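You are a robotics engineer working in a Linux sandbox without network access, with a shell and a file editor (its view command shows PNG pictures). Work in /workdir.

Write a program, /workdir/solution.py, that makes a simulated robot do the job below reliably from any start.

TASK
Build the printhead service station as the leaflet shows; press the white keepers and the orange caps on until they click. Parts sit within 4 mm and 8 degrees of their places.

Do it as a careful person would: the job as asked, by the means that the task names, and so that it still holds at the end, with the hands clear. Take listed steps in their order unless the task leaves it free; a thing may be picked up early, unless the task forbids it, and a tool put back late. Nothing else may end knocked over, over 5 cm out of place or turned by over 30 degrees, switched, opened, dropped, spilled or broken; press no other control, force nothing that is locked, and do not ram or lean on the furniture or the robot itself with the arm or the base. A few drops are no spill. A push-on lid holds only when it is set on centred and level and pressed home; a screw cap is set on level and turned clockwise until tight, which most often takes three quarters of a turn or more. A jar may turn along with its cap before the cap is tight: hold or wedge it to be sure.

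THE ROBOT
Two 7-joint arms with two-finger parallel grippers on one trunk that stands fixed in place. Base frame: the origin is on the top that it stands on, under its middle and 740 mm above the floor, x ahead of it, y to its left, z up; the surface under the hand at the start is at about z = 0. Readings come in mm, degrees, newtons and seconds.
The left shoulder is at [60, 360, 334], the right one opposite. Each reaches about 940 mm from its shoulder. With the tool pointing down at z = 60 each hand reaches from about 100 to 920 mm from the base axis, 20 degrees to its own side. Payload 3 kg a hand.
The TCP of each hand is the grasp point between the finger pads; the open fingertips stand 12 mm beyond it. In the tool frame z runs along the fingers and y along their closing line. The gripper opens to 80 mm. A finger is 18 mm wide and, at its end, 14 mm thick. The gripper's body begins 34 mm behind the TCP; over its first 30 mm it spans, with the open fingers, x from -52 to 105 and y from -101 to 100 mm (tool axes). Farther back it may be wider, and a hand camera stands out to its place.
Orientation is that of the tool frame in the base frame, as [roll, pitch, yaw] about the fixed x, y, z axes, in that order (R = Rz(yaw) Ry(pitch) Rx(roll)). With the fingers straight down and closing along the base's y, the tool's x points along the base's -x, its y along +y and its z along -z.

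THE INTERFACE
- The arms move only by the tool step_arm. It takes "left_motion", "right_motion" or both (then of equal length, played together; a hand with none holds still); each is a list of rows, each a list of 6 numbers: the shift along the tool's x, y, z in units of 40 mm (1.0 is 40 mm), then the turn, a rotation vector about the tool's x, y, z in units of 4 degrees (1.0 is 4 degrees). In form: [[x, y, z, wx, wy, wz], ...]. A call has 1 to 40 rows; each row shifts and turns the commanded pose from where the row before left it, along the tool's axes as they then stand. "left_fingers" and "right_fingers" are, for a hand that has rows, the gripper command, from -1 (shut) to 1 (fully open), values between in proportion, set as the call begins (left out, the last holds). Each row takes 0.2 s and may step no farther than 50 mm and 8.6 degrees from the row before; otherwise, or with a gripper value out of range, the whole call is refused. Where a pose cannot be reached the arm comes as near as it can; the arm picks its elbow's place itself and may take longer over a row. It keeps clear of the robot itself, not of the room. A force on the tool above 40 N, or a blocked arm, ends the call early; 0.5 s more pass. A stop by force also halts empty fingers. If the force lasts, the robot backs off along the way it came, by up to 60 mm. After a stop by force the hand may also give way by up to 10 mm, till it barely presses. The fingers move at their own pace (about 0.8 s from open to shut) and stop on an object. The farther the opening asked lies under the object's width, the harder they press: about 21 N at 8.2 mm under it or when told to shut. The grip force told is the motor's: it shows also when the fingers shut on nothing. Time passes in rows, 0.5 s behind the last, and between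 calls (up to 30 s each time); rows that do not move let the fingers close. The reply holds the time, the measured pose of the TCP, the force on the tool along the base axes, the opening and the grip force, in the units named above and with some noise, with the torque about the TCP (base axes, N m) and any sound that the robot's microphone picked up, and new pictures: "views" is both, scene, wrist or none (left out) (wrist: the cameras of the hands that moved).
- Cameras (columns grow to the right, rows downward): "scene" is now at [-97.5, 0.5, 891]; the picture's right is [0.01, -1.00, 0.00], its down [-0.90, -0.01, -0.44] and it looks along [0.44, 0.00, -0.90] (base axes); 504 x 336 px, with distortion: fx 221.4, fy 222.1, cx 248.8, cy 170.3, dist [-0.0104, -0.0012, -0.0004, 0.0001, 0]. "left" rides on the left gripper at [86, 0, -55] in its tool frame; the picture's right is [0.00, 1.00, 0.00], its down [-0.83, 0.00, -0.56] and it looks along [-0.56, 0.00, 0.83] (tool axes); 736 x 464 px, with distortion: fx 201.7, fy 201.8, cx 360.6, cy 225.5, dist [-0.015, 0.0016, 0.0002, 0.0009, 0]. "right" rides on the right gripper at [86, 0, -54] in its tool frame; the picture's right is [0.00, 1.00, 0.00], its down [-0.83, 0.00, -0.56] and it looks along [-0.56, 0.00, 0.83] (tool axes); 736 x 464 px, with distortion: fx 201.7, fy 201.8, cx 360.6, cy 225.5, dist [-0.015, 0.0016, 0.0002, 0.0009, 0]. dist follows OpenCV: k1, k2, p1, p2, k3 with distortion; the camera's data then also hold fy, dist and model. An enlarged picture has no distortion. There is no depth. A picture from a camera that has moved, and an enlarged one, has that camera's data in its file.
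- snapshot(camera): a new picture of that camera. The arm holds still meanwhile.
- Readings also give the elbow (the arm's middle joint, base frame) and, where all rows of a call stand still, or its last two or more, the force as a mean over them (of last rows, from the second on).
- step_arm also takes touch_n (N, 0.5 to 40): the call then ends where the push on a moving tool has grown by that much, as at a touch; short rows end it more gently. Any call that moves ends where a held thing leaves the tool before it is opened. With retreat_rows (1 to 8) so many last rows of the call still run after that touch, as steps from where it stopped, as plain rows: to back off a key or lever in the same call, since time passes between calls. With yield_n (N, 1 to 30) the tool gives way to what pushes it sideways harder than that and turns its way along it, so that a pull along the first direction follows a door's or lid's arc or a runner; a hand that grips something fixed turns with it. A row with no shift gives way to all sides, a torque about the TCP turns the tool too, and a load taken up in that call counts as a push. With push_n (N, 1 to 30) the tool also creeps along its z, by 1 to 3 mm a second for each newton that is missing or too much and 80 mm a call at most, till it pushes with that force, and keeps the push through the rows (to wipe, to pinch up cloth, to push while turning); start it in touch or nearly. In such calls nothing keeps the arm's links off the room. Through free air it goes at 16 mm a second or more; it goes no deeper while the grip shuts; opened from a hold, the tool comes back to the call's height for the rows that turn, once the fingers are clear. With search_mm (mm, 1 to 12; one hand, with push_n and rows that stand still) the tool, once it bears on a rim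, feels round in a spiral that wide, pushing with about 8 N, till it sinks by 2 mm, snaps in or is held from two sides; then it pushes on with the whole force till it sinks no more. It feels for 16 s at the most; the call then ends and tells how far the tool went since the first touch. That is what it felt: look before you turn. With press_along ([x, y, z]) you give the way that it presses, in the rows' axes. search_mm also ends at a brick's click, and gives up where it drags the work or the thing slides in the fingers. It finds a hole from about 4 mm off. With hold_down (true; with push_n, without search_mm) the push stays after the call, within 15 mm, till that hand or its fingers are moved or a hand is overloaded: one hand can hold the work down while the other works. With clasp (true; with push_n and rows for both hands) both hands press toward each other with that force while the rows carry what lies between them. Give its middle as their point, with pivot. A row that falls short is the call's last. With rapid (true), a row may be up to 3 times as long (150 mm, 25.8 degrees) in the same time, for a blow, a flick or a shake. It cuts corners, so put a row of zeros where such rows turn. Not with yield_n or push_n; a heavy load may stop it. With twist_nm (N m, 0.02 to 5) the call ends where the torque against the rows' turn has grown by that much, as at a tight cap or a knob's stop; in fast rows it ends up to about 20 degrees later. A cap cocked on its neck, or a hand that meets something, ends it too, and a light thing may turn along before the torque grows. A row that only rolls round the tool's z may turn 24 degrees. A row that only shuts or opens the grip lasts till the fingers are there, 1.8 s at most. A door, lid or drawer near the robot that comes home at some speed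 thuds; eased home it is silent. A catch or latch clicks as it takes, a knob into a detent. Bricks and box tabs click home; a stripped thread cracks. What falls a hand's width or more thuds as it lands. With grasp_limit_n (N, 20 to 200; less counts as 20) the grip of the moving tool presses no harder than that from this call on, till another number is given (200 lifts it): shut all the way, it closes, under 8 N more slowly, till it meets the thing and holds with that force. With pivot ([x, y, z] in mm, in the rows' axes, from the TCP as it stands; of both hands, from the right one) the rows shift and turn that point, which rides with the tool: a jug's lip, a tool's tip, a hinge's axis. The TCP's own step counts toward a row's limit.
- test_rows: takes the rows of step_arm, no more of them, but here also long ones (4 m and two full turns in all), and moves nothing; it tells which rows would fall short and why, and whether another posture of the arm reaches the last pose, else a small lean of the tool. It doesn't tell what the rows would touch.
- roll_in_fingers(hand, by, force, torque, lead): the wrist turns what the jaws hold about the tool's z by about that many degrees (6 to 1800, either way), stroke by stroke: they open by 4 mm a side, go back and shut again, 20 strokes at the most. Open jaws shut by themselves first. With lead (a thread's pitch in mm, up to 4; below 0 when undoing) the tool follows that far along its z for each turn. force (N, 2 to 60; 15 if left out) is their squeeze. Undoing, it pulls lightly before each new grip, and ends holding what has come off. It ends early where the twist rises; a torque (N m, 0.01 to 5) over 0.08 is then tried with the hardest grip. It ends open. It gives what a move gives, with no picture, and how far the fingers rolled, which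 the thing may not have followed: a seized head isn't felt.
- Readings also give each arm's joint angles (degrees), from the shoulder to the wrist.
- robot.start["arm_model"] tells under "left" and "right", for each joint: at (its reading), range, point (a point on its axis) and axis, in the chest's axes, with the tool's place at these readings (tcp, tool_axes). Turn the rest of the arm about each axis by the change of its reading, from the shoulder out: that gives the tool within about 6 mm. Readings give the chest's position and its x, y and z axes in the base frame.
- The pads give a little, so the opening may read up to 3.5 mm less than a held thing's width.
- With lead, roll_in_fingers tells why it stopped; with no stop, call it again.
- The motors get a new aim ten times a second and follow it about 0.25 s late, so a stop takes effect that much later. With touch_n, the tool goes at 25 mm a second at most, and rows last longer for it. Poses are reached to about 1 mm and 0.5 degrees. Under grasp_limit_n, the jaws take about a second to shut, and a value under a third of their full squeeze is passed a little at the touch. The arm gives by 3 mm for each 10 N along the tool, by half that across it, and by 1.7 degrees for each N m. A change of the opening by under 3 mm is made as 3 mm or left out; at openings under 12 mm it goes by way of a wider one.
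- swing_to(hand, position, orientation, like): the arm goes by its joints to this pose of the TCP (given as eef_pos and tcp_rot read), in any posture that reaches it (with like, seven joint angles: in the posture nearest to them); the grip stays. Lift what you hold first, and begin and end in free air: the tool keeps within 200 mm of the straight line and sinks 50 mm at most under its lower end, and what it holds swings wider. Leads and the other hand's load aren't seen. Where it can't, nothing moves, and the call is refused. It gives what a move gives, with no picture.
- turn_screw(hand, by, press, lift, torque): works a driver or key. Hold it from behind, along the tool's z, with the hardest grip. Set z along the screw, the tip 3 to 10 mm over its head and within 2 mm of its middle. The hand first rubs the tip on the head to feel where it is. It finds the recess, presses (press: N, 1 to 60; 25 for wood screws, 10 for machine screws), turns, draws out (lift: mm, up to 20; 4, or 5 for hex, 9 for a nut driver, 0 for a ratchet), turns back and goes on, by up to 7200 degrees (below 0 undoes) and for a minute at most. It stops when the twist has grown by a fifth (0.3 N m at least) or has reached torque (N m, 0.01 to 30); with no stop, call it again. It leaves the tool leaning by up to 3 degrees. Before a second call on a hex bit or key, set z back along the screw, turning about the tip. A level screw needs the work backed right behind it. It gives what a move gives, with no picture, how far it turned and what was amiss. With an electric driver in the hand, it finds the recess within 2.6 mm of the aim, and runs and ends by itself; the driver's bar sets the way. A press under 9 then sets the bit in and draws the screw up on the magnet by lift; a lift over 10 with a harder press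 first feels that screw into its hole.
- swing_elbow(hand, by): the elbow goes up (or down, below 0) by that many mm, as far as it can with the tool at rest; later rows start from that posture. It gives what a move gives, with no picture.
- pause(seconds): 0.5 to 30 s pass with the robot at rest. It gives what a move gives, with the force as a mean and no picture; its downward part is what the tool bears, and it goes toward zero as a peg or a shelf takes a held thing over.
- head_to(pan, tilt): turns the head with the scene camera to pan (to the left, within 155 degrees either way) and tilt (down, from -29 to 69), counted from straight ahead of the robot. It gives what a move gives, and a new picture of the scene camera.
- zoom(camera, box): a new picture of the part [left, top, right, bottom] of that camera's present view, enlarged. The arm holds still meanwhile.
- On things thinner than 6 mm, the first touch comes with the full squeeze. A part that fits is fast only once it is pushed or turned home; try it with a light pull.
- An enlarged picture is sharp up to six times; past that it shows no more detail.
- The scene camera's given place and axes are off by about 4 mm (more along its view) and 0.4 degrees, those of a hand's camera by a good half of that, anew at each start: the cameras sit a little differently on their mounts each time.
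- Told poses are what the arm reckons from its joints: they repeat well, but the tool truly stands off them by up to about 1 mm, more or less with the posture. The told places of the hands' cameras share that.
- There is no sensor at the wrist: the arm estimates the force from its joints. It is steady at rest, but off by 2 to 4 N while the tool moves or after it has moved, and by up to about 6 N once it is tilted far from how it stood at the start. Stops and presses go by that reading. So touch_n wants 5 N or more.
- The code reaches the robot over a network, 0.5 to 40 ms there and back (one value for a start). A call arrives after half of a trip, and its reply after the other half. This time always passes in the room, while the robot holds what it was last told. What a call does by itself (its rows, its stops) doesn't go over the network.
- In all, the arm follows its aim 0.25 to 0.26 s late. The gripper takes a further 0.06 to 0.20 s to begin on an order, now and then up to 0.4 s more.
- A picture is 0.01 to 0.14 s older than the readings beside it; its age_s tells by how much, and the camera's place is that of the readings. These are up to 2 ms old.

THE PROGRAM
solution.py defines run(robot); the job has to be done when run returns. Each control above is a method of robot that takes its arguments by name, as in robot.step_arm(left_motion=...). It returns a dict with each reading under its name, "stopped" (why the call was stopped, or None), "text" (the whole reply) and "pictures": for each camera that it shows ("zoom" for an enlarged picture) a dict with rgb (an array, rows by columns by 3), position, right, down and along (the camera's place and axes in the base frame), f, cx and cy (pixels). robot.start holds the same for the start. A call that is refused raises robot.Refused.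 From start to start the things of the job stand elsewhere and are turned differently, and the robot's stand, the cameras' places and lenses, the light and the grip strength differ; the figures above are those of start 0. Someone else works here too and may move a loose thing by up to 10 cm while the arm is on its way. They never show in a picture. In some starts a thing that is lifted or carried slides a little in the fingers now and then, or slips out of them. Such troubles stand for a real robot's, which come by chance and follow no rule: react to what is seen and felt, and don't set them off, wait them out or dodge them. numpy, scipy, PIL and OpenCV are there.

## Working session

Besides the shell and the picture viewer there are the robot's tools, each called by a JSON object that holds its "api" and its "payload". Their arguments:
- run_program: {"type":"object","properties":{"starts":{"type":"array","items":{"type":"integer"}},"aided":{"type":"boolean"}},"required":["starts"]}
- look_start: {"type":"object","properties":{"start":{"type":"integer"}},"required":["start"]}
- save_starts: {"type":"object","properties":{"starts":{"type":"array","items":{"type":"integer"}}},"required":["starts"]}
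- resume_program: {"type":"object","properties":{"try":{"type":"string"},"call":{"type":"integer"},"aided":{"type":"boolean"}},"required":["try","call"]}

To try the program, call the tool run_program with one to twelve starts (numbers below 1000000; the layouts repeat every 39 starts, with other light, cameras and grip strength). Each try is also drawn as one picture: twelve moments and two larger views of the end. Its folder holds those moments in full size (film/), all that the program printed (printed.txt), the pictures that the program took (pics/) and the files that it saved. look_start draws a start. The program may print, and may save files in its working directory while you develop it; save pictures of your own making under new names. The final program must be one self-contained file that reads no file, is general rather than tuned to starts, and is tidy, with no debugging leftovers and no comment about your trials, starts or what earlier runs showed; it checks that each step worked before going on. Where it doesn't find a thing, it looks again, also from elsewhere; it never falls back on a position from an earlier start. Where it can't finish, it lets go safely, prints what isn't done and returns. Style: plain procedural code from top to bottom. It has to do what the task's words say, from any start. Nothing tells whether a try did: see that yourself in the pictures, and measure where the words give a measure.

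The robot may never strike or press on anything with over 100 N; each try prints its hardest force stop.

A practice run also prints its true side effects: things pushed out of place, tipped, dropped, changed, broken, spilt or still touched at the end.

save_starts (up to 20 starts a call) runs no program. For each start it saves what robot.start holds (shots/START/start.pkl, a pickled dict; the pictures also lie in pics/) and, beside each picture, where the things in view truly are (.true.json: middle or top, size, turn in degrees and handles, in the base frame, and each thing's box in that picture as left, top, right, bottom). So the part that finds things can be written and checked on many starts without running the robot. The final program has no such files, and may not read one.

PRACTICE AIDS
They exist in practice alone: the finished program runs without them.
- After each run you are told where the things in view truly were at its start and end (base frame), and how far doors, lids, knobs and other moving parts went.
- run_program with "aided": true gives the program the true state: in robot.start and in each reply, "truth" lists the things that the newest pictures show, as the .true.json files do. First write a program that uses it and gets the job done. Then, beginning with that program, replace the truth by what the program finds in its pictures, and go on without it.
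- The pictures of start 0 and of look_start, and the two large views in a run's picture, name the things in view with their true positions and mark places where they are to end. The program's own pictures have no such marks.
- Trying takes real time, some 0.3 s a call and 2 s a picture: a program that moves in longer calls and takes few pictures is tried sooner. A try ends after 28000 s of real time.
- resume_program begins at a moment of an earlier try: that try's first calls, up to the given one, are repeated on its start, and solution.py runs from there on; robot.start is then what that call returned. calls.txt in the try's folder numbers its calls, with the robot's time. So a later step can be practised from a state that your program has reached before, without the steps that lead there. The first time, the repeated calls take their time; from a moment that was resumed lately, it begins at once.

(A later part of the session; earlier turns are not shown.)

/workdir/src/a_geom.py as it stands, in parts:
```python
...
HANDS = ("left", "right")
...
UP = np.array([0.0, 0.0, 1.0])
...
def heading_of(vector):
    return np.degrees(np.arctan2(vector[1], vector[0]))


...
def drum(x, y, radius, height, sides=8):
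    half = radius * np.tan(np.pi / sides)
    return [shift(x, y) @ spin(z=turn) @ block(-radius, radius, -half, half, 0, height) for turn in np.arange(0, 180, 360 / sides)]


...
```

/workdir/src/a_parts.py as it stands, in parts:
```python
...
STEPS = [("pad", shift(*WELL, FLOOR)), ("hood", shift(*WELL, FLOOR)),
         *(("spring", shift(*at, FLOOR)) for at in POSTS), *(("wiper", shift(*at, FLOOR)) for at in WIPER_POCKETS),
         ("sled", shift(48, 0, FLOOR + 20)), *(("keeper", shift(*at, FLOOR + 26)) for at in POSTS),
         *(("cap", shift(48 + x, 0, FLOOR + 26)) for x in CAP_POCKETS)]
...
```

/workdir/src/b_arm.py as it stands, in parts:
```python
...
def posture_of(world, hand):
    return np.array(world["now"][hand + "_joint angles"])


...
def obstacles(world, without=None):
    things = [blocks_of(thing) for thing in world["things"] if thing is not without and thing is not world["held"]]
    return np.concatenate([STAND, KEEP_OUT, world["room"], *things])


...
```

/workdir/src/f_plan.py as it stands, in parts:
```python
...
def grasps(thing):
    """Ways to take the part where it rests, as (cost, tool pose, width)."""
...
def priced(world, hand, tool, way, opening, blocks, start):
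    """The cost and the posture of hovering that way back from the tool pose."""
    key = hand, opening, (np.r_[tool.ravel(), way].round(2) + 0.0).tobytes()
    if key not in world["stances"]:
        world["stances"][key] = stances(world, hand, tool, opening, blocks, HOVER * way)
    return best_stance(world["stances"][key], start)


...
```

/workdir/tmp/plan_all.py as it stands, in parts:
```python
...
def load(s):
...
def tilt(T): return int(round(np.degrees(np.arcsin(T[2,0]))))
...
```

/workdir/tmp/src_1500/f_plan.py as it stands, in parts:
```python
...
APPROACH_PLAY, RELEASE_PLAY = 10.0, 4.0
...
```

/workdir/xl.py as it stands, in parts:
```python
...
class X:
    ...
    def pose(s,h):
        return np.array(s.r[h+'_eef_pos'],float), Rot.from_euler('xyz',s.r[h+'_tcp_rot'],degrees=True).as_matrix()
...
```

```bash
cd /workdir; cat src/g_job.py
```

```text
# ---------------------------------------------------------------- close looks


def view_of(world, hand, thing, margin):
    return sort_colours(world, look(world, hand, corners_of(thing), margin))


def find_again(world, thing, views):
    """Finds a loose part anew in the views; tells whether it is there."""
    kind, old, astray = thing["kind"], thing["pose"], thing["doubt"] == WIDE_LOOK
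    twins = [middle_of(other) for other in loose_of(world, kind) if other is not thing and other["doubt"] < WIDE_LOOK]
    found = [seen for seen in recognise(world, views, kind, [] if astray else [old])
             if seen["score"] > 0.9 - 0.2 * (astray and is_perched(seen)) + 0.001 * np.linalg.norm(middle_of(seen) - middle_of(thing))
             and all(np.linalg.norm(middle_of(seen) - twin) > 10 for twin in twins)]
    if found:
        pose = max(found, key=lambda seen: seen["score"] - 0.3 * is_perched(seen))["pose"]
        turn = heading_of(pose[:3, :2].T @ old[:3, 0])
        if not KINDS[kind]["round"] or abs(pose[2, 2]) < 0.9:
            turn = 180 * round(turn / 180)
        thing["pose"] = pose @ spin(z=turn)
    return bool(found)


def vantage_points(world, thing):
    """Postures from which a hand's camera sees the part, the handiest first; a lying part is seen from one of its ends."""
    middle, blocks, options = middle_of(thing), obstacles(world), []
    for hand, heading, tilt in itertools.product(HANDS, range(0, 360, 30), (0, 20)):
        way = spin(z=heading)[:3, 0]
        tool = shift(*(middle + (40 + tilt) * way + [0, 0, 118 - tilt])) @ pointing_down(heading, tilt)
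        cost, posture = best_stance(stances(world, hand, tool, 80, blocks), posture_of(world, hand))
        if posture is not None:
            sideways = abs(way @ thing["pose"][:3, 2]) < 0.8 and abs(thing["pose"][2, 2]) < 0.5
            hidden = point_gaps(np.linspace(middle, apply(tool, MOUNT[:3, 3]), 40), obstacles(world, thing)).min() < 3
            options.append((cost + 8 * (not is_parked(world, other_hand(hand))) + 100 * sideways + 150 * hidden, hand, posture, way))
    return [option[1:] for option in sorted(options, key=lambda option: option[0])]


def inspect(world, thing):
    """Settles where a part is and which way round; a part that is not seen from three sides is struck off."""
    middle, views, ways, found = middle_of(thing), [], [], False
    for hand, posture, way in vantage_points(world, thing):
        if all(way @ other < 0.4 for other in ways) and park(world, other_hand(hand)) and swing(world, hand, posture):
            open_wide(world, hand)
            views, ways = views + [view_of(world, hand, thing, thing["doubt"])], ways + [way]
            wanted = 1 if thing["doubt"] == WIDE_LOOK else 3 if is_perched(thing) else 1 + KINDS[thing["kind"]]["round"]
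            found = len(views) >= wanted and find_again(world, thing, views)
            if len(views) == 3 or found and (thing["doubt"] == WIDE_LOOK or not is_perched(thing)):
                break
    else:
        found = find_again(world, thing, views) if views else thing["doubt"] == CLOSE_LOOK
    if found:
        thing["doubt"] = CLOSE_LOOK if thing["doubt"] == WIDE_LOOK else 0
        return
    if thing["doubt"] == CLOSE_LOOK:
        world["dismissed"].append(middle)
    world["things"] = [other for other in world["things"] if other is not thing]
    world["mishaps"] += 1


def refit_station(world, view):
    """Corrects the station's pose from a close view; tells whether it is where it was thought to be."""
    start, others = world["things"][0]["pose"], blockers(view, [thing for thing in world["things"] if thing["seat"] is None])
    pose, share = fit_shape(view, KINDS["station"]["shape"], start, [2.5, 2.5, 0.1, 0.03, 0.03, 1], others)
    note("station", step_between(start, pose), round(share, 2))
    if share > 0.5:
        place_station(world, settled("station", pose))
    return share > 0.5


def refit_grip(world, view, thing, hold):
    """Corrects how the part sits between the fingers, where it may have slid; tells whether it was seen there."""
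    inside = dict(view, eye=world["mount"][hold["hand"]])
    fits = [fit_shape(inside, KINDS[thing["kind"]]["shape"], hold["grip"], [slide, 0.15, slide, 0.3, twist, 0.3],
                      [(hand_shape(view["opening"]), shift())]) for slide, twist in ((1.5, 2.5), (4, 8))]
    for pose, share in fits: note("grip", step_between(hold["grip"], pose), round(share, 2))
    pose, share = fits[int(fits[1][1] > fits[0][1] + 0.05)]
    if share > 0.3:
        hold["grip"] = pose
    thing["pose"] = view["tool"] @ hold["grip"]
    return share > 0.3


def sits_in_seat(world, hand, thing):
    view = look(world, hand, corners_of(thing), 15)
    others = blockers(view, [other for other in world["things"] if other is not thing])
    pose, share = fit_shape(view, KINDS[thing["kind"]]["shape"], thing["pose"], [1.5, 1.5, 0.7, 2, 2, 0.03 if KINDS[thing["kind"]]["round"] else 2], others)
    note("seated", step_between(thing["pose"], pose), round(share, 2))
    return share > 0.35 and near(pose, thing["pose"], 3.5, 7)


# ---------------------------------------------------------------- taking, seating and putting down

# How far above its seat each part first meets its guide, and where a part is tried next (mm) if it does not go in.
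LEADS = dict(pad=14.2, hood=28, spring=36.2, wiper=9.2, sled=16.2, keeper=10.2, cap=5)
OFFSETS = [(0, 0), (0, 0), (1.2, 0), (-0.6, 1), (-0.6, -1)]
CLICKING = ("keeper", "cap")


def has_hold(world, hold):
    return 0.6 * hold["width"] < world["now"][hold["hand"] + "_width"] < hold["width"] + 2.5


def rise(world, hand, height, way=UP):
    """Draws the tool up to the height."""
    lack = height - world["aim"][hand][2, 3]
    if lack > 1:
        glide(world, hand, shift(*lack * way) @ world["aim"][hand], 15)


def fits_at(world, thing, hand, tool, opening):
    pieces = tool @ hand_blocks(opening)
    return block_gaps(pieces, obstacles(world, thing)).min() > -0.7 and lowest(pieces) > -0.5 and in_reach(world, hand, tool)


def take(world, thing, hold):
    """Picks the part up; tells whether the hand holds it."""
    hand, way, planned = hold["hand"], hold["way"], thing["pose"]
    if not (park(world, other_hand(hand)) and swing(world, hand, hold["posture"])):
        thing["failed"].append((hand, hold["tool"]))
        return False
    set_fingers(world, hand, hold["width"] + APPROACH_PLAY)
    if not is_perched(thing) and not find_again(world, thing, [view_of(world, hand, thing, 15)]):
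        thing["failed"].append((hand, hold["tool"]))
        thing["doubt"] = WIDE_LOOK
        return False
    tool = hold["tool"] = thing["pose"] @ inverse(planned) @ hold["tool"]
    if not same_rest(thing["kind"], planned, thing["pose"], 8):
        return False
    if not fits_at(world, thing, hand, tool, hold["width"] + APPROACH_PLAY):
        thing["failed"].append((hand, tool))
        return False
    if glide(world, hand, shift(*40 * way) @ tool) and (glide(world, hand, tool, 5, touch_n=7) or near(world["aim"][hand], tool, 2.5, 2)):
        set_fingers(world, hand, 0)
        note("took", step_between(tool, tool_of(world, hand)), hold["width"], world["now"][hand + "_width"])
        if has_hold(world, hold):
            world["held"], thing["hold"], hold["grip"] = thing, hold, gripped(thing, tool_of(world, hand))
            rise(world, hand, tool[2, 3] + HOVER, way)
            return True
        set_fingers(world, hand, hold["width"] + APPROACH_PLAY)
    rise(world, hand, tool[2, 3] + HOVER, way)
    thing["failed"].append((hand, tool))
    thing["doubt"] = WIDE_LOOK
    return False


def let_go(world, thing, hold, play, way=UP):
    hand = hold["hand"]
    thing["pose"], world["held"] = tool_of(world, hand) @ hold["grip"], None
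    set_fingers(world, hand, hold["width"] + play)
    rise(world, hand, world["aim"][hand][2, 3] + HOVER, way)


def set_down(world, thing, hold, release):
    """Lowers the held part to its release and lets go, unless something stops it well above that."""
    hand, tool, way = hold["hand"], release["tool"], release["way"]
    if glide(world, hand, shift(*45 * way) @ tool) and glide(world, hand, shift(*6 * way) @ tool, 5, touch_n=6):
        glide(world, hand, tool, 1.5, touch_n=6)
    short = tool_of(world, hand)[2, 3] - tool[2, 3]
    if has_hold(world, hold) and short < 14:
        if short > 1.5:
            glide(world, hand, shift(z=-min(short, 4)) @ world["aim"][hand])
        let_go(world, thing, hold, APPROACH_PLAY, way)
        thing.update(pose=settled(thing["kind"], thing["pose"]), failed=[])
    else:
        rise(world, hand, tool[2, 3] + HOVER, way)


def aim_at_seat(world, thing, hold, goal):
    """The tool pose that puts the held part in its seat, from one picture of both; None if either is amiss."""
    hand = hold["hand"]
    thing["pose"] = tool_of(world, hand) @ hold["grip"]
    view = look(world, hand, np.r_[corners_of(thing), corners_of(dict(thing, pose=world["things"][0]["pose"] @ goal))], 22)
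    if not refit_grip(world, view, thing, hold):
        return None
    if not refit_station(world, view):
        world["stale"] = True
        return None
    tool = world["things"][0]["pose"] @ goal @ inverse(hold["grip"])
    return tool if fits_at(world, thing, hand, tool, hold["width"] + RELEASE_PLAY) else None


def press(world, hand, forces, heard):
    """Presses straight down, ever harder, until there have been more clicks than were heard before."""
    for force in forces:
        if world["clicks"] == heard:
            glide(world, hand, shift(z=-4 - 0.4 * force) @ world["aim"][hand], 1, touch_n=force)


def press_with_fingertips(world, hand, thing, heard):
    tool = tool_of(world, hand)
    top = apply(thing["pose"], [0, 0, KINDS[thing["kind"]]["size"][2]])
    tool[:3, 3] = top - 12 * tool[:3, 2]
    set_fingers(world, hand, 0)
    if glide(world, hand, shift(z=12) @ tool):
        glide(world, hand, shift(z=-4) @ tool, 2, touch_n=7)
        press(world, hand, (16, 26, 36), heard)
    rise(world, hand, tool[2, 3] + HOVER)


def feel_round(world, hand, radius):
    """Presses down lightly while the tool goes once round a small level circle."""
    aim, angles = world["aim"][hand], np.radians(np.arange(0, 361, 45))
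    circle = np.pad(radius * np.c_[np.cos(angles), np.sin(angles)], ((1, 2), (0, 1)))
    rows = np.pad(np.diff(circle, axis=0) @ aim[:3, :3] / 40, ((0, 0), (0, 3)))
    call(world, "step_arm", **{hand + "_motion": rows.tolist()}, push_n=8, press_along=(-aim[2, :3]).tolist())
    tool = tool_of(world, hand)
    world["aim"][hand] = tool if world["now"]["stopped"] else shift(z=tool[2, 3] - aim[2, 3]) @ aim


def insert(world, thing, hold, goal):
    """Lowers the held part into its seat, feeling for the way where it catches; tells whether it went in."""
    hand, above, heard = hold["hand"], LEADS[thing["kind"]] + 7, world["clicks"]
    tool = aim_at_seat(world, thing, hold, goal)
    for x, y in OFFSETS:
        if tool is None or not glide(world, hand, shift(z=above) @ tool, 15):
            return False
        tool = aim_at_seat(world, thing, hold, goal)
        if tool is None or not glide(world, hand, shift(x, y, above) @ tool):
            return False
        glide(world, hand, shift(x, y, -5) @ tool, 2.5, touch_n=7)
        for radius in (0.8, 1.5, 2.2, None):
            short = tool_of(world, hand)[2, 3] - tool[2, 3]
            note("down", step_between(tool, tool_of(world, hand)))
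            if world["clicks"] > heard or short < 3 and has_hold(world, hold):
                return True
            if radius and has_hold(world, hold):
                feel_round(world, hand, radius)
        rise(world, hand, tool[2, 3] + above)
    return False


def seat_part(world, thing, seat, hold, goal):
    """Puts the held part in its seat, presses it home if it is one that clicks, and checks it."""
    hand, clicks, heard = hold["hand"], thing["kind"] in CLICKING, world["clicks"]
    if not insert(world, thing, hold, goal):
        return
    if clicks:
        press(world, hand, (16, 24), heard)
    let_go(world, thing, hold, RELEASE_PLAY)
    thing["pose"] = world["things"][0]["pose"] @ seat
    sits = sits_in_seat(world, hand, thing)
    if clicks and sits and world["clicks"] == heard:
        press_with_fingertips(world, hand, thing, heard)
    if world["clicks"] > heard if clicks else sits:
        thing["seat"] = seat
        join_station(world)
    else:
        thing["doubt"] = WIDE_LOOK
        world["mishaps"] += 1


def carries(world, hold):
    return world["held"] is not None and has_hold(world, hold)


def leave_here(world, thing, hold):
    """Lowers the held part onto whatever is under it and lets go."""
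    aim = world["aim"][hold["hand"]]
    glide(world, hold["hand"], shift(z=10 - aim[2, 3]) @ aim, 3, touch_n=6)
    let_go(world, thing, hold, APPROACH_PLAY)
    thing["doubt"] = WIDE_LOOK


def put_back(world, thing, hold):
    """Puts the held part down where it came from, or else on a free spot, or else on whatever is under it."""
    hand = hold["hand"]
    note("PUT BACK")
    rise(world, hand, 100)
    for turns_left in (None, 0, 1, 0, 1, 2)[int(is_perched(dict(thing, pose=hold["tool"] @ hold["grip"]))):]:
        if carries(world, hold):
            world["stances"] = {}
            release = hold if turns_left is None else plan_set_down(world, thing, None, hold, posture_of(world, hand), turns_left)
            if release and swing(world, hand, release["posture"]):
                set_down(world, thing, hold, release)
    if carries(world, hold):
        leave_here(world, thing, hold)
    thing["failed"].append((hand, hold["tool"]))


def deliver(world, thing, seat, hold, release):
    """Takes the held part to its release; if that goes wrong, it is put back, or noted as fallen."""
    hand = hold["hand"]
    for _ in range(3):
        if release and carries(world, hold) and swing(world, hand, release["posture"]):
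            if release["turns left"] < 0:
                seat_part(world, thing, seat, hold, release["goal"])
            else:
                set_down(world, thing, hold, release)
            break
        if release and carries(world, hold):
            world["stances"] = {}
            release = plan_release(world, thing, seat, hold, posture_of(world, hand), release["turns left"])
    if carries(world, hold):
        put_back(world, thing, hold)
    if world["held"]:
        note("FELL")
        thing.update(pose=resting(thing["kind"], spin(), *tool_of(world, hand)[:2, 3]), doubt=WIDE_LOOK, failed=[])
        world["held"] = None
        world["mishaps"] += 1
        rise(world, hand, 120)


# ---------------------------------------------------------------- the job


def push_part(world, thing, seat):
    """Slides the part to where it can be taken; tells whether there was a way to try."""
    plan = None if is_perched(thing) else plan_push(world, thing, seat)
    note("PUSH", thing["kind"], plan and plan["hand"])
    if not plan:
        return False
    hand = plan["hand"]
    thing["failed"].append((hand, plan["tool"]))
    if park(world, other_hand(hand)) and swing(world, hand, plan["posture"]):
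        set_fingers(world, hand, plan["opening"])
        if glide(world, hand, shift(z=40) @ plan["tool"]) and glide(world, hand, plan["tool"], 5, touch_n=7):
            glide(world, hand, plan["end"], 5, touch_n=12)
            glide(world, hand, shift(*-4 * unit(plan["way"])) @ world["aim"][hand])
            thing.update(pose=shift(*plan["way"]) @ thing["pose"], failed=[])
        rise(world, hand, plan["tool"][2, 3] + HOVER)
        thing["doubt"] = WIDE_LOOK
    return True


def move_part(world, thing, seat):
    """Moves the part one step nearer to its seat (or just aside, without a seat); tells whether there was a way to try."""
    plan = plan_transfer(world, thing, seat)
    note("PLAN", thing["kind"], plan and (plan[0]["hand"], plan[1]["turns left"]))
    if plan and take(world, thing, plan[0]):
        deliver(world, thing, seat, *plan)
    return bool(plan)


def work_on(world, kind, seat):
    """Does whatever comes next for one step of the leaflet."""
    if world["stale"] or not loose_of(world, kind):
        note("SURVEY")
        world["stale"] = False
        survey(world)
    parts = sorted(loose_of(world, kind), key=lambda thing: (not is_perched(thing), thing["doubt"] < WIDE_LOOK, not is_upright(thing), thing["doubt"]))
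    for thing in parts:
        if thing["doubt"]:
            note("INSPECT", kind, thing["doubt"])
            return inspect(world, thing)
        if len(thing["failed"]) in (3, 6) and push_part(world, thing, seat) or move_part(world, thing, seat):
            return
    for thing in parts:
        if push_part(world, thing, seat):
            return
        if thing["failed"]:
            thing["failed"] = []
            return
        others = [other for other in world["things"] if other["seat"] is None and other is not thing]
        for other in sorted(others, key=lambda other: np.linalg.norm(middle_of(other) - middle_of(thing)))[:2]:
            if np.linalg.norm(middle_of(other) - middle_of(thing)) < 120 and move_part(world, other, None):
                return
    world["stale"], world["unreached"] = True, {hand: [] for hand in HANDS}


def get_ready(world):
    """Parks both arms and calibrates their cameras."""
    for hand, arm in world["arms"].items():
        parked = tool_in(arm, world["other posture"][other_hand(hand)])
        glide(world, hand, parked, 35, **{hand + "_fingers": 1.0})
    for hand in HANDS:
        for x, y in ((310, 430), (310, 250), (250, 100)):
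            tool = shift(x, y * side_of(hand), 120) @ pointing_down(180, 25)
            if park(world, other_hand(hand)) and swing_to_pose(world, hand, tool) and calibrate_camera(world, hand):
                break


def follow_leaflet(world):
    """Takes the steps in their order, and stops at one that cannot be done."""
    for kind, seat in STEPS:
        for _ in range(24):
            work_on(world, kind, seat)
            if any(thing["seat"] is seat for thing in world["things"]):
                break
        else:
            return


def run(robot):
    world = make_world(robot)
    try:
        get_ready(world)
        follow_leaflet(world)
    except robot.Refused as refusal:
        print("The robot refused a call:", refusal)
    if world["held"]:
        leave_here(world, world["held"], world["held"]["hold"])
    for hand in HANDS:
        park(world, hand)
    if steps_left(world):
        print("Not done: these parts are not in place:", ", ".join(kind for kind, _ in steps_left(world)))
```

```bash
cd /workdir; cat tmp/plan_all.py tmp/t5.py devlib.py; echo ------; cat devtail.py; echo -----; cat tmp/plan.py; echo ----; cat tmp/inject.py | head -70; cat tmp/lg.sh
```

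```text
exec(open('/workdir/devlib.py').read())
class R: pass
def load(s):
    T={}
    for f in glob.glob(f'shots/{s}/pics/*.true.json'):
        for t in json.load(open(f))['things']: T[t['name'],tuple(t['centre'])]=t
    for f in sorted(glob.glob(f'runs/0*_start{s}/v0[01]*.pkl'))[-40:]:
        v=pickle.load(open(f,'rb'))
        if v.get('time',99)<45:
            for t in v['truth'] or []:
                if not any(k[0]==t['name'] and np.linalg.norm(np.subtract(k[1],t['centre']))<5 for k in T): T[t['name'],tuple(t['centre'])]=t
    r=R(); r.start=pickle.load(open(f'shots/{s}/start.pkl','rb')); w=make_world(r); w['things']=truth_things(T.values()); w['room']=truth_room(T.values())
    for h in HANDS: w['now'][h+'_joint angles']=w['other posture'][other_hand(h)]
    return w
import os; ALL=os.environ.get('ALL')
def tilt(T): return int(round(np.degrees(np.arcsin(T[2,0]))))
for s in map(int,sys.argv[1:] if __name__=="__main__" else []):
    w=load(s); out=[]; t0=time.time()
    for kind,seat in STEPS:
        c=[t for t in w['things'] if t['kind']==kind and t['seat'] is None]
        if not c: continue
        th=dict.setdefault(c[0],'failed',[]) or c[0]; o=kind+':'
        for _ in range(5):
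            p=plan_transfer(w,th,seat)
            if p is None:
                q=plan_push(w,th,seat)
                if q is None: o+='NONE%s'%th['pose'][:2,3].round(); break
                o+='PUSH(%s %d %s)'%(q['hand'][0],tilt(q['tool']),q['way'][:2].round()); th['pose']=shift(*q['way'])@th['pose']; continue
            p,r=p; h=p['hand']; oh=other_hand(h); w['now'][oh+'_joint angles']=w['other posture'][h]
            r1=plan_swings(w,h,p['posture'],[]); w['now'][h+'_joint angles']=p['posture']; w['trail'][h]+=r1 or []; w['held']=th; th['hold']=p
            r2=plan_swings(w,h,r['posture'],[]); w['trail'][h]+=r2 or []; w['held']=None; w['now'][h+'_joint angles']=r['posture']
            o+='[%s %d/%d c%d %s%s]'%(h[0],tilt(p['tool']),tilt(r['tool']),r['cost'],len(r1) if r1 else 'X',len(r2) if r2 else 'X')
            P=r['tool']@p['grip']
            if 'goal' in r: th['pose']=P; th['seat']=seat; break
            th['pose']=settled(kind,P)
        else: o+='LOOP'
        out.append(o); ALL and print(o,round(time.time()-t0),flush=True)
    print(s,len(out),round(time.time()-t0),' '.join(o for o in out if ALL or any(k in o for k in('X','NONE','LOOP','PUSH','52'))),flush=True)
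__name__='x'
exec(open('/workdir/tmp/plan_all.py').read())
def setup(s,n):
    w=load(s)
    for kind,seat in STEPS[:n]:
        c=[t for t in w['things'] if t['kind']==kind and t['seat'] is None]; th=c[0]; th['seat']=seat; th['pose']=w['things'][0]['pose']@seat
    kind,seat=STEPS[n]; w['stances']={}
    return w,[t for t in w['things'] if t['kind']==kind and t['seat'] is None][0],seat
def names(w,th):
    out=['stand']*len(STAND)+['keep']*len(KEEP_OUT)+['room%d'%i for i in range(len(w['room']))]
    for t in w['things']:
        if t is not th: out+=[t['kind']]*len(blocks_of(t))
    return out
def blame(w,th,tool,opening):
    b=obstacles(w,th); N=names(w,th); P=tool@hand_blocks(opening); g=np.array([block_gaps(P,b[i:i+1]) for i in range(len(b))]); i,j=np.unravel_index(g.argmin(),g.shape)
    return '%s/%d %.1f'%(N[i],j,g.min())
# offline helpers (development only)
import pickle,sys,glob,time,json
sys.path.insert(0,'/workdir')
for _f in sorted(glob.glob('/workdir/src/*.py')): exec(compile(open(_f).read(),_f,'exec'))
from mont import mont
def note(*a): pass
np.set_printoptions(suppress=True,linewidth=170,precision=2)
exec(open('/workdir/devtruth.py').read())
def load_view(path):
    d=pickle.load(open(path,'rb')); d['rgb']=cv2.imdecode(d.pop('png'),1)
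    d['tone']=cv2.GaussianBlur(np.sqrt(d['rgb'].astype(np.float32)+4),(0,0),0.9); return d
def load_survey(run):
    V=[load_view(f'{run}/v{n:03d}.pkl') for n in range(1,9)]
    T=pickle.load(open(f'{run}/truth.pkl','rb')); return V,T
def save(path,rgb): cv2.imwrite(path,np.ascontiguousarray(rgb[...,::-1]))
def tile(ims,cols):
    H=max(i.shape[0] for i in ims);W=max(i.shape[1] for i in ims)
    ims=[np.pad(i,((0,H-i.shape[0]),(0,W-i.shape[1]),(0,0))) for i in ims]
    while len(ims)%cols: ims.append(ims[0]*0)
    return np.vstack([np.hstack(ims[i:i+cols]) for i in range(0,len(ims),cols)])
class _R: pass
def world_for(run):
    s=int(run.split('start')[1]); r=_R(); r.start=pickle.load(open(f'shots/{s%39 if s%39<26 else 0}/start.pkl','rb'))
    w=make_world(r); w['bench tint']={}; return w
def survey_of(run):
    V,T=load_survey(run); w=world_for(run); M=pickle.load(open(run+'/mount.pkl','rb')); w['mount']=M
    for v in V: v['postures']=v['posture']; v['eye']=v['tool']@M[v['hand']]; sort_colours(w,v)
    return w,V,T
def world_at(run,n,start=None):
    """world + colour-sorted view as they were when view n of a dev run was taken"""
    w=world_for(run); v=load_view(f'{run}/v{n:03d}.pkl')
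    for k in (5,9):
        s=load_view(f'{run}/v{k:03d}.pkl'); sort_colours(w,s)
    w['things']=[dict(t,failed=[]) for t in v['things']]; w['mount']=v['mount']; w['room']=v['room']
    w['held']=None if v['held'] is None else w['things'][v['held']]
    join_station(w); return w,v
def draw(v,items,path=None):
    im=v['rgb'].copy()
    for kind,pose,col in items:
        pts,_=visible_edges(v,KINDS[kind]['shape'],pose,[])
        for p in project(v,apply(pose,pts)): cv2.circle(im,(int(round(p[0]*8)),int(round(p[1]*8))),8,col,-1,cv2.LINE_AA,3)
    if path: save(path,im)
    return im
------

# ===== development harness =====
import pickle,time
np.set_printoptions(suppress=True,linewidth=200,precision=2)
_log=open('log.txt','w'); _n=[0]; _t0=time.time(); _W={}
def note(*a): print('   ',*a,file=_log,flush=True)
_call=call
def call(world,method,**k):
    _W['w']=world
    try: r=_call(world,method,**k)
    except world['robot'].Refused as e: print('REFUSED',method,str(e)[:60],k.get('hand'),np.round(k.get('position',[0])),np.round(k.get('like',[0])).astype(int),'from',np.round(world['now'].get(k.get('hand','left')+'_joint angles')).astype(int),file=_log,flush=True); raise
    h=k.get('hand') or k.get('camera') or ('left' if 'left_motion' in k else 'right'); n=world['now']
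    extra=[l[:150] for l in r['text'].split('\n') if not l.startswith(('left_','right_','chest','head ','time_s','left joints','right joints','hardest press'))]
    opts={a:b for a,b in k.items() if not a.endswith('motion') and a not in ('hand','position','orientation','like','box','camera')}
    if method!='zoom': print('%5.0f %6.1f'%(time.time()-_t0,n['time_s']),method[:5],h[0],opts or '',n[h+'_eef_pos'],'F',n[h+'_force'],'w',n[h+'_width'],np.round(n[h+'_joint angles']).astype(int) if method=='swing_to' else '',*extra,file=_log,flush=True)
    if 'truth' in r: _W['truth']=r['truth']
    return r
_enlarge=enlarge
def enlarge(world,hand,box):
    v=_enlarge(world,hand,box); _n[0]+=1
    d={k:x for k,x in v.items() if k not in ('tone','rgb')}; d['png']=cv2.imencode('.png',v['rgb'])[1]; d['truth']=_W.get('truth'); d['time']=world['now']['time_s']
    d['mount']=world['mount']; d['things']=[{k:x for k,x in t.items() if k not in('failed','hold')} for t in world['things']]; d['held']=next((i for i,t in enumerate(world['things']) if t is world['held']),None); d['room']=world['room']
    d['posture']={h:posture_of(world,h) for h in HANDS}
    pickle.dump(d,open('v%03d.pkl'%_n[0],'wb')); note('view',_n[0]); v['truth']=d['truth']
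    return v
_run=run
def run(robot):
    _run(robot); note('END')
_survey=survey; _ns=[0]
def survey(world):
    _ns[0]+=1
    if _ns[0]>7: note('TOO MANY SURVEYS'); return False
    return _survey(world)
-----

ALL=('pad','hood','spring','wiper','sled','keeper','cap')
PLAN={17:{'station':('pad','hood','spring','wiper')},19:{'station':('wiper','sled','keeper','cap')},20:{'station':('keeper','cap'),'moved':('pad','wiper'),'chassis':('hood','sled')},
22:{'bench':('spring','wiper','sled','keeper','cap')},2:{'bench':('hood','keeper'),'station':('cap','sled')},3:{},4:{},11:{}}
----

# ===== injected troubles (development only): PLAN maps start number -> set of troubles
import os
_S=int(os.getcwd().split('start')[-1]) if 'start' in os.getcwd() else -1
_rng=np.random.default_rng(_S+7); _T=PLAN.get(_S,{}); _cnt={}
def _once(tag,kind,n=1):
    _cnt[tag,kind]=_cnt.get((tag,kind),0)+1
    return _cnt[tag,kind]<=n
if 'wiggle' in _T:
    _insert=insert
    def insert(world,thing,hold,goal):
        a=_rng.uniform(0,6.28); r=_rng.uniform(1.5,2.6); OFFSETS[0]=(r*np.cos(a),r*np.sin(a)); note('EXP offset',thing['kind'],np.round(OFFSETS[0],1))
        return _insert(world,thing,hold,goal)
def _drop(world,hand,way):
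    note('EXP drop',world['held']['kind'],way)
    w=world['now'][hand+'_width']; aim=world['aim'][hand]
    set_fingers(world,hand,w-1.5) if False else None
    glide(world,hand,shift(*way)@aim,max(np.linalg.norm(way)/4,1),**{hand+'_fingers':float(np.clip((w+5)/40-1,-1,1))})
    set_fingers(world,hand,w+5); call(world,'pause',seconds=0.5); set_fingers(world,hand,0); set_fingers(world,hand,0)
_deliver=deliver
def deliver(world,thing,seat,hold,release):
    k=thing['kind']; hand=hold['hand']
    if k in _T.get('bench',()) and _once('bench',k):
        d=(release['tool'][:3,3]-hold['tool'][:3,3])*[1,1,0]; d=unit(d)*min(np.linalg.norm(d)*0.5,_rng.uniform(60,140))
        rise(world,hand,_rng.uniform(90,150)); _drop(world,hand,d)
    elif k in _T.get('station',()) and release['turns left']<0 and _once('station',k):
        if swing(world,hand,release['posture']): _drop(world,hand,np.r_[_rng.normal(0,18,2),0])
    return _deliver(world,thing,seat,hold,release)
_take=take
def take(world,thing,hold):
    return _take(world,thing,hold)
_move=move_part
def move_part(world,thing,seat):
    k=thing['kind']; a=_rng.uniform(0,6.28); d=_rng.uniform(30,100)*np.array([np.cos(a),np.sin(a),0])
    if k in _T.get('moved',()) and _once('moved',k):
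        m=middle_of(thing); thing['pose']=shift(*(m+d))@spin(z=_rng.uniform(-40,40))@shift(*-m)@thing['pose']; note('EXP moved',k,d)
    if k in _T.get('chassis',()) and _once('chassis',k):
        place_station(world,shift(*d)@world['things'][0]['pose']@spin(z=_rng.uniform(-20,20))); note('EXP moved chassis',d)
    return _move(world,thing,seat)
#!/bin/bash
# lg.sh run from count : compact log
grep -v "  seen \|step_ . {'[a-z]*_fingers\|view " runs/$1/log.txt | sed -e 's/stopped in row \([0-9]*\) ([a-z]* hand): the force on the tool changed.*/TOUCH \1/' -e 's/^ *[0-9]* *\([0-9.]*\) \(s[a-z_]*\)/\1 \2/' -e 's/, / /g' -e 's/  */ /g' | cut -c1-${W:-170} | tail -n +$2 | head -n $3
```

```bash
cd /workdir; ls shots | tr '\n' ' '; ls shots/21 shots/21/pics; ls runs | tr '\n' ' '; python3 - <<'E'
import json
d=json.load(open('shots/23/pics/000_scene.true.json'))
for t in (d if isinstance(d,list) else d['things']): print({k:v for k,v in t.items() if k!='box'})
E
```

```text
0 1 10 11 12 13 14 15 16 17 18 19 2 20 21 22 23 24 25 3 4 5 6 7 8 9 shots/21:
pics
start.pkl

shots/21/pics:
000_left.json
000_left.png
000_left.true.json
000_right.json
000_right.png
000_right.true.json
000_scene.json
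000_scene.png
000_scene.true.json
002_start0 004_start0 005_start0 006_start0 007_start13 007_start14 007_start2 007_start5 008_start0 009_start0 010_start0 011_start13 012_start0 012_start1 012_start10 012_start16 012_start18 012_start21 012_start23 012_start25 012_start3 012_start4 012_start7 012_start9 013_start1 013_start13 013_start25 014_start1 014_start13 014_start25 015_start1 015_start13 015_start25 016_start1 016_start13 017_start1 018_start24 018_start6 019_start11 019_start12 019_start15 019_start8 020_start11 020_start17 020_start19 020_start2 020_start20 020_start22 020_start3 020_start4 021_start3 022_start3 023_start22 {'name': 'station chassis', 'centre': [253.0, -275.0, 21.0], 'size': [232.0, 80.0, 42.0], 'yaw': -21.0, 'tilt': 0, 'foot_top_z': [0.0, 42.0]}
{'name': 'waste ink pad', 'centre': [321.0, 58.0, 14.0], 'size': [36.0, 52.0, 28.0], 'yaw': -23.0, 'tilt': 0, 'foot_top_z': [0.0, 28.0]}
{'name': 'spittoon hood', 'centre': [112.0, -17.0, 17.0], 'size': [49.0, 65.0, 34.0], 'yaw': 71.0, 'tilt': 0, 'foot_top_z': [0.0, 34.0]}
{'name': 'nozzle wiper', 'centre': [330.0, 172.0, 16.0], 'size': [12.0, 24.0, 31.0], 'yaw': 122.0, 'tilt': 0, 'foot_top_z': [0.0, 31.0]}
{'name': 'nozzle wiper', 'centre': [528.0, 200.0, 16.0], 'size': [12.0, 24.0, 31.0], 'yaw': 126.0, 'tilt': 0, 'foot_top_z': [0.0, 31.0]}
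{'name': 'sled spring', 'centre': [449.0, 229.0, 10.0], 'size': [12.0, 12.0, 20.0], 'yaw': 114.0, 'tilt': 0, 'foot_top_z': [0.0, 20.0]}
{'name': 'sled spring', 'centre': [242.0, -87.0, 10.0], 'size': [12.0, 12.0, 20.0], 'yaw': 128.0, 'tilt': 0, 'foot_top_z': [0.0, 20.0]}
{'name': 'cap sled', 'centre': [390.0, -86.0, 6.0], 'size': [115.0, 36.0, 11.0], 'yaw': -1.0, 'tilt': 0, 'foot_top_z': [0.0, 11.0]}
{'name': 'post keeper', 'centre': [427.0, -301.0, 7.0], 'size': [14.0, 14.0, 14.0], 'yaw': -140.0, 'tilt': 0, 'foot_top_z': [0.0, 14.0]}
{'name': 'post keeper', 'centre': [276.0, -143.0, 7.0], 'size': [14.0, 14.0, 14.0], 'yaw': 160.0, 'tilt': 0, 'foot_top_z': [0.0, 14.0]}
{'name': 'nozzle cap', 'centre': [406.0, -454.0, 7.0], 'size': [13.0, 28.0, 18.0], 'yaw': 106.0, 'tilt': 90, 'foot_top_z': [0.0, 13.0]}
{'name': 'nozzle cap', 'centre': [212.0, -32.0, 7.0], 'size': [13.0, 28.0, 18.0], 'yaw': 73.0, 'tilt': 90, 'foot_top_z': [0.0, 13.0]}
{'name': 'nozzle cap', 'centre': [265.0, -386.0, 7.0], 'size': [13.0, 28.0, 18.0], 'yaw': -74.0, 'tilt': 90, 'foot_top_z': [0.0, 13.0]}
{'name': 'leaflet', 'centre': [581.0, -84.0, 133.0], 'size': [420.0, 193.0, 265.0], 'yaw': -93.0, 'tilt': 0, 'foot_top_z': [0.0, 265.0]}
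```

{"api": "look_start", "payload": {"start": 21}}

```text
time_s: 0.0
left_eef_pos: [492.1, 431.5, 314.3]
left_tcp_rot: [180.0, 0.0, 180.0]
left_force: [0.0, 0.0, 0.0]
left_moment: [0.0, 0.0, 0.0]
left_width: 79.9
left_finger_force: 0.0
left_joint angles: [-9.9, -17.7, 0.5, 140.5, 0.2, 57.2, -9.5]
left_elbow: [42.8, 356.1, 659.7]
right_eef_pos: [478.0, -84.6, 259.5]
right_tcp_rot: [-180.0, 0.0, 180.0]
right_force: [0.0, 0.0, 0.0]
right_moment: [0.0, 0.0, 0.0]
right_width: 79.9
right_finger_force: 0.0
right_joint angles: [28.1, -2.8, 5.3, 133.4, 0.3, 49.4, 33.2]
right_elbow: [115.1, -322.1, 654.1]
chest position: [0.1, -0.0, 334.0]
chest axes: [[1.0, 0.0, 0.0], [0.0, 1.0, 0.0], [0.0, 0.0, 1.0]]
pictures: runs/024_start21/pics/000_scene.png, runs/024_start21/pics/000_right.png, runs/024_start21/pics/000_left.png
```

{"api": "look_start", "payload": {"start": 23}}

```text
time_s: 0.0
left_eef_pos: [591.0, -52.4, 335.0]
left_tcp_rot: [-180.0, 0.0, 179.9]
left_force: [0.0, 0.0, 0.0]
left_moment: [0.0, 0.0, 0.0]
left_width: 80.1
left_finger_force: 0.0
left_joint angles: [33.7, 22.2, 5.0, 87.9, -2.0, 70.0, 38.9]
left_elbow: [219.1, 246.1, 596.2]
right_eef_pos: [443.8, -515.2, 324.8]
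right_tcp_rot: [-180.0, 0.0, 180.0]
right_force: [0.0, 0.0, 0.0]
right_moment: [0.0, 0.0, 0.0]
right_width: 80.1
right_finger_force: 0.0
right_joint angles: [-23.1, -22.8, 1.1, 143.5, 0.5, 59.2, -22.4]
right_elbow: [18.2, -340.1, 656.9]
chest position: [0.0, 0.1, 334.2]
chest axes: [[1.0, 0.0, 0.0], [0.0, 1.0, 0.0], [0.0, 0.0, 1.0]]
pictures: runs/025_start23/pics/000_scene.png, runs/025_start23/pics/000_right.png, runs/025_start23/pics/000_left.png
```

View /workdir/runs/024_start21/pics/000_scene.png

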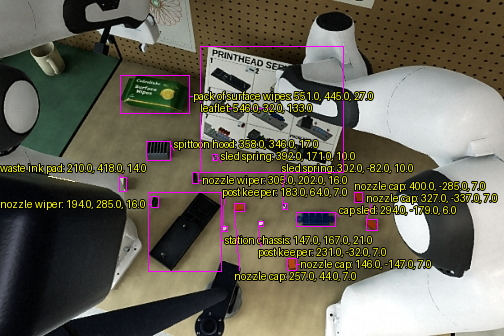

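View /workdir/runs/025_start23/pics/000_scene.png

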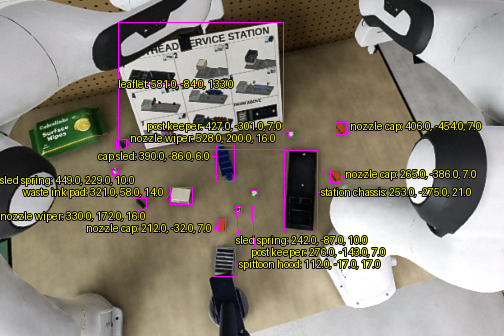

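```bash
cd /workdir; cat devtruth.py | head -40; cat > tmp/t9.py <<'E'
exec(open('/workdir/tmp/t5.py').read())
WIDE=np.array([*drum(60,-360,106,155,16),*drum(60,360,106,155,16)])
def costs(w,pose,extra_blocks):
    things=[dict(kind='chassis',pose=pose)]; out=[]
    for kind,seat in STEPS:
        th=dict(kind=kind,pose=pose@seat); f=dict(w,things=things,stances={}); b=np.concatenate([obstacles(f),extra_blocks])
        best=np.inf,0
        for extra,tool,width in sorted(grasps(th),key=lambda g:g[0]):
            if extra+15>best[0]: break
            for h in HANDS:
                best=min(best,(extra+priced(f,h,tool,UP,width+RELEASE_PLAY,b,posture_of(w,h))[0],tilt(tool)))
        out.append('%4.0f/%-3d'%best); things=things+[th]
    return out
for s in range(26):
    w=load(s); t0=time.time(); p=w['things'][0]['pose']
    print('%2d'%s,'%4.0f %4.0f %4.0f'%(*p[:2,3],heading_of(p[:,0])),''.join(costs(w,p,WIDE)),round(time.time()-t0),flush=True)
E
python3 tmp/t9.py
```

```text
NAMES={'station chassis':'chassis','waste ink pad':'pad','spittoon hood':'hood','nozzle wiper':'wiper','cap sled':'sled','post keeper':'keeper','nozzle cap':'cap','sled spring':'spring'}
def truth_thing(t):
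    k=NAMES[t['name']]
    turn=spin(z=t['yaw']+180)@spin(y=90) if t['tilt']>45 else spin(z=t['yaw'])
    return dict(kind=k,pose=resting(k,turn,*t['centre'][:2]),failed=[],seat=None,sure=True)
def truth_room(T):
    room=[]
    for t in T:
        P=shift(*t['centre'][:2])@spin(z=t['yaw'])
        if t['name']=='leaflet': room+=list(leaflet_blocks(P@spin(z=90)@shift(-96),420))
        elif t['name'] not in NAMES: L,W,H=t['size']; room.append(P@block(-L/2,L/2,-W/2,W/2,0,H))
    return np.array(room)
def truth_things(T):
    return sorted([truth_thing(t) for t in T if t['name'] in NAMES],key=lambda t:t['kind']!='chassis')
 0  239   -8  101   27/0    22/0    29/0    27/0    24/0    40/0    21/0    35/8    34/8    31/0    31/0    30/0    30/0   24
 1  190   44   88   33/0    28/0    29/0    25/0    29/0    45/0    21/0    39/0    34/8    34/0    32/0    30/0    30/0   23
 2  277   36  -87   26/0    21/0    25/0    24/0    23/0    37/0    20/0    33/8    32/8    29/0    30/0    29/0    29/0   18
 3  241  -59  178   26/0    21/0    25/0    30/0    23/0    37/0    23/0    33/8    42/0    30/0    32/0    33/0    34/0   21
 4  306  180   90   27/0    21/0    22/0    23/0    21/0    36/0    17/0    33/-8   35/0    27/0    27/0    27/0    28/0   17
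 5  288   15  -92   26/0    21/0    26/0    24/0    23/0    37/0    19/0    33/8    32/8    29/0    29/0    29/0    28/0   23
 6  238  165  -75   35/0    30/0    24/0    25/0    23/0    37/0    18/0    34/8    35/0    28/0    28/0    28/0    28/0   20
 7  184  -63 -164   28/0    23/0    28/0    45/0    26/0    39/0    31/0    37/8    45/0    33/0    35/0    55/-8   77/-32 23
 8  259  121   44   32/0    26/0    23/0    22/0    23/0    38/0    17/0    34/0    31/8    27/0    27/0    27/0    27/0   13
 9  256  -54   16   31/0    25/0    26/0    24/0    24/0    40/0    19/0    35/0    32/8    28/0    28/0    28/0    28/0   19
10  160   39   68   47/-8   41/-8   31/0    25/0    47/0    71/-8   22/0    41/0    33/8    34/0    33/0    31/0    30/0   16
11  251  110  152   27/0    21/0    24/0    26/0    22/0    37/0    19/0    34/8    37/0    28/0    29/0    29/0    29/0   17
12  218  -61    4   43/0    37/0    27/0    24/0    26/0    55/0    19/0    36/0    32/8    29/0    29/0    28/0    28/0   25
13  313   -8  -90   26/0    21/0    25/0    23/0    23/0    37/0    18/0    33/8    31/8    28/0    28/0    28/0    27/0   21
14  321   15  100   26/0    21/0    25/0    23/0    22/0    38/0    18/0    33/8    33/8    28/0    28/0    28/0    27/0   22
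15  286   13  -93   26/0    21/0    26/0    24/0    23/0    37/0    19/0    33/8    32/8    29/0    29/0    29/0    28/0   22
16  271   28  -90   27/0    21/0    26/0    24/0    24/0    38/0    20/0    33/8    32/8    30/0    30/0    29/0    29/0   24
17  239  182  175   25/0    20/0    23/0    41/-8   22/0    36/0    22/0    33/8    50/-8   28/0    30/0    35/0    56/16  16
18  144   80   96   38/0    32/0    29/0    33/0    44/0    50/0    22/0    40/0    43/0    33/0    32/0    32/0    32/0   14
19  235  109  -88   27/0    22/0    24/0    28/0    23/0    37/0    20/0    33/8    35/8    29/0    29/0    30/0    30/0   23
20  199  -67  -42   58/-16  53/-16  27/0    23/0    28/0    45/0    19/0    37/0    32/8    30/0    29/0    28/0    28/0   25
21  147  167  164   27/0    22/0    28/0    59/-16  24/0    39/0    79/42   37/-8   60/-8   55/16   77/34  133/42  inf/-32 25
22  272 -164  114   26/0    21/0    23/0    25/0    21/0    37/0    18/0    32/8    36/0    27/0    28/0    28/0    29/0   24
23  253 -275  -21   64/-16  59/-16  26/0    22/0    69/34   40/0    19/0    38/0    32/8    31/0    30/0    29/0    28/0   19
24  316 -125  -90   28/0    22/0    22/0    22/0    22/0    36/0    17/0    33/0    32/8    27/0    27/0    27/0    27/0   19
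25  256  173  -36   41/-8   35/-8   23/0    23/0    23/0    38/0    17/0    34/0    33/0    27/0    27/0    27/0    27/0   15
```

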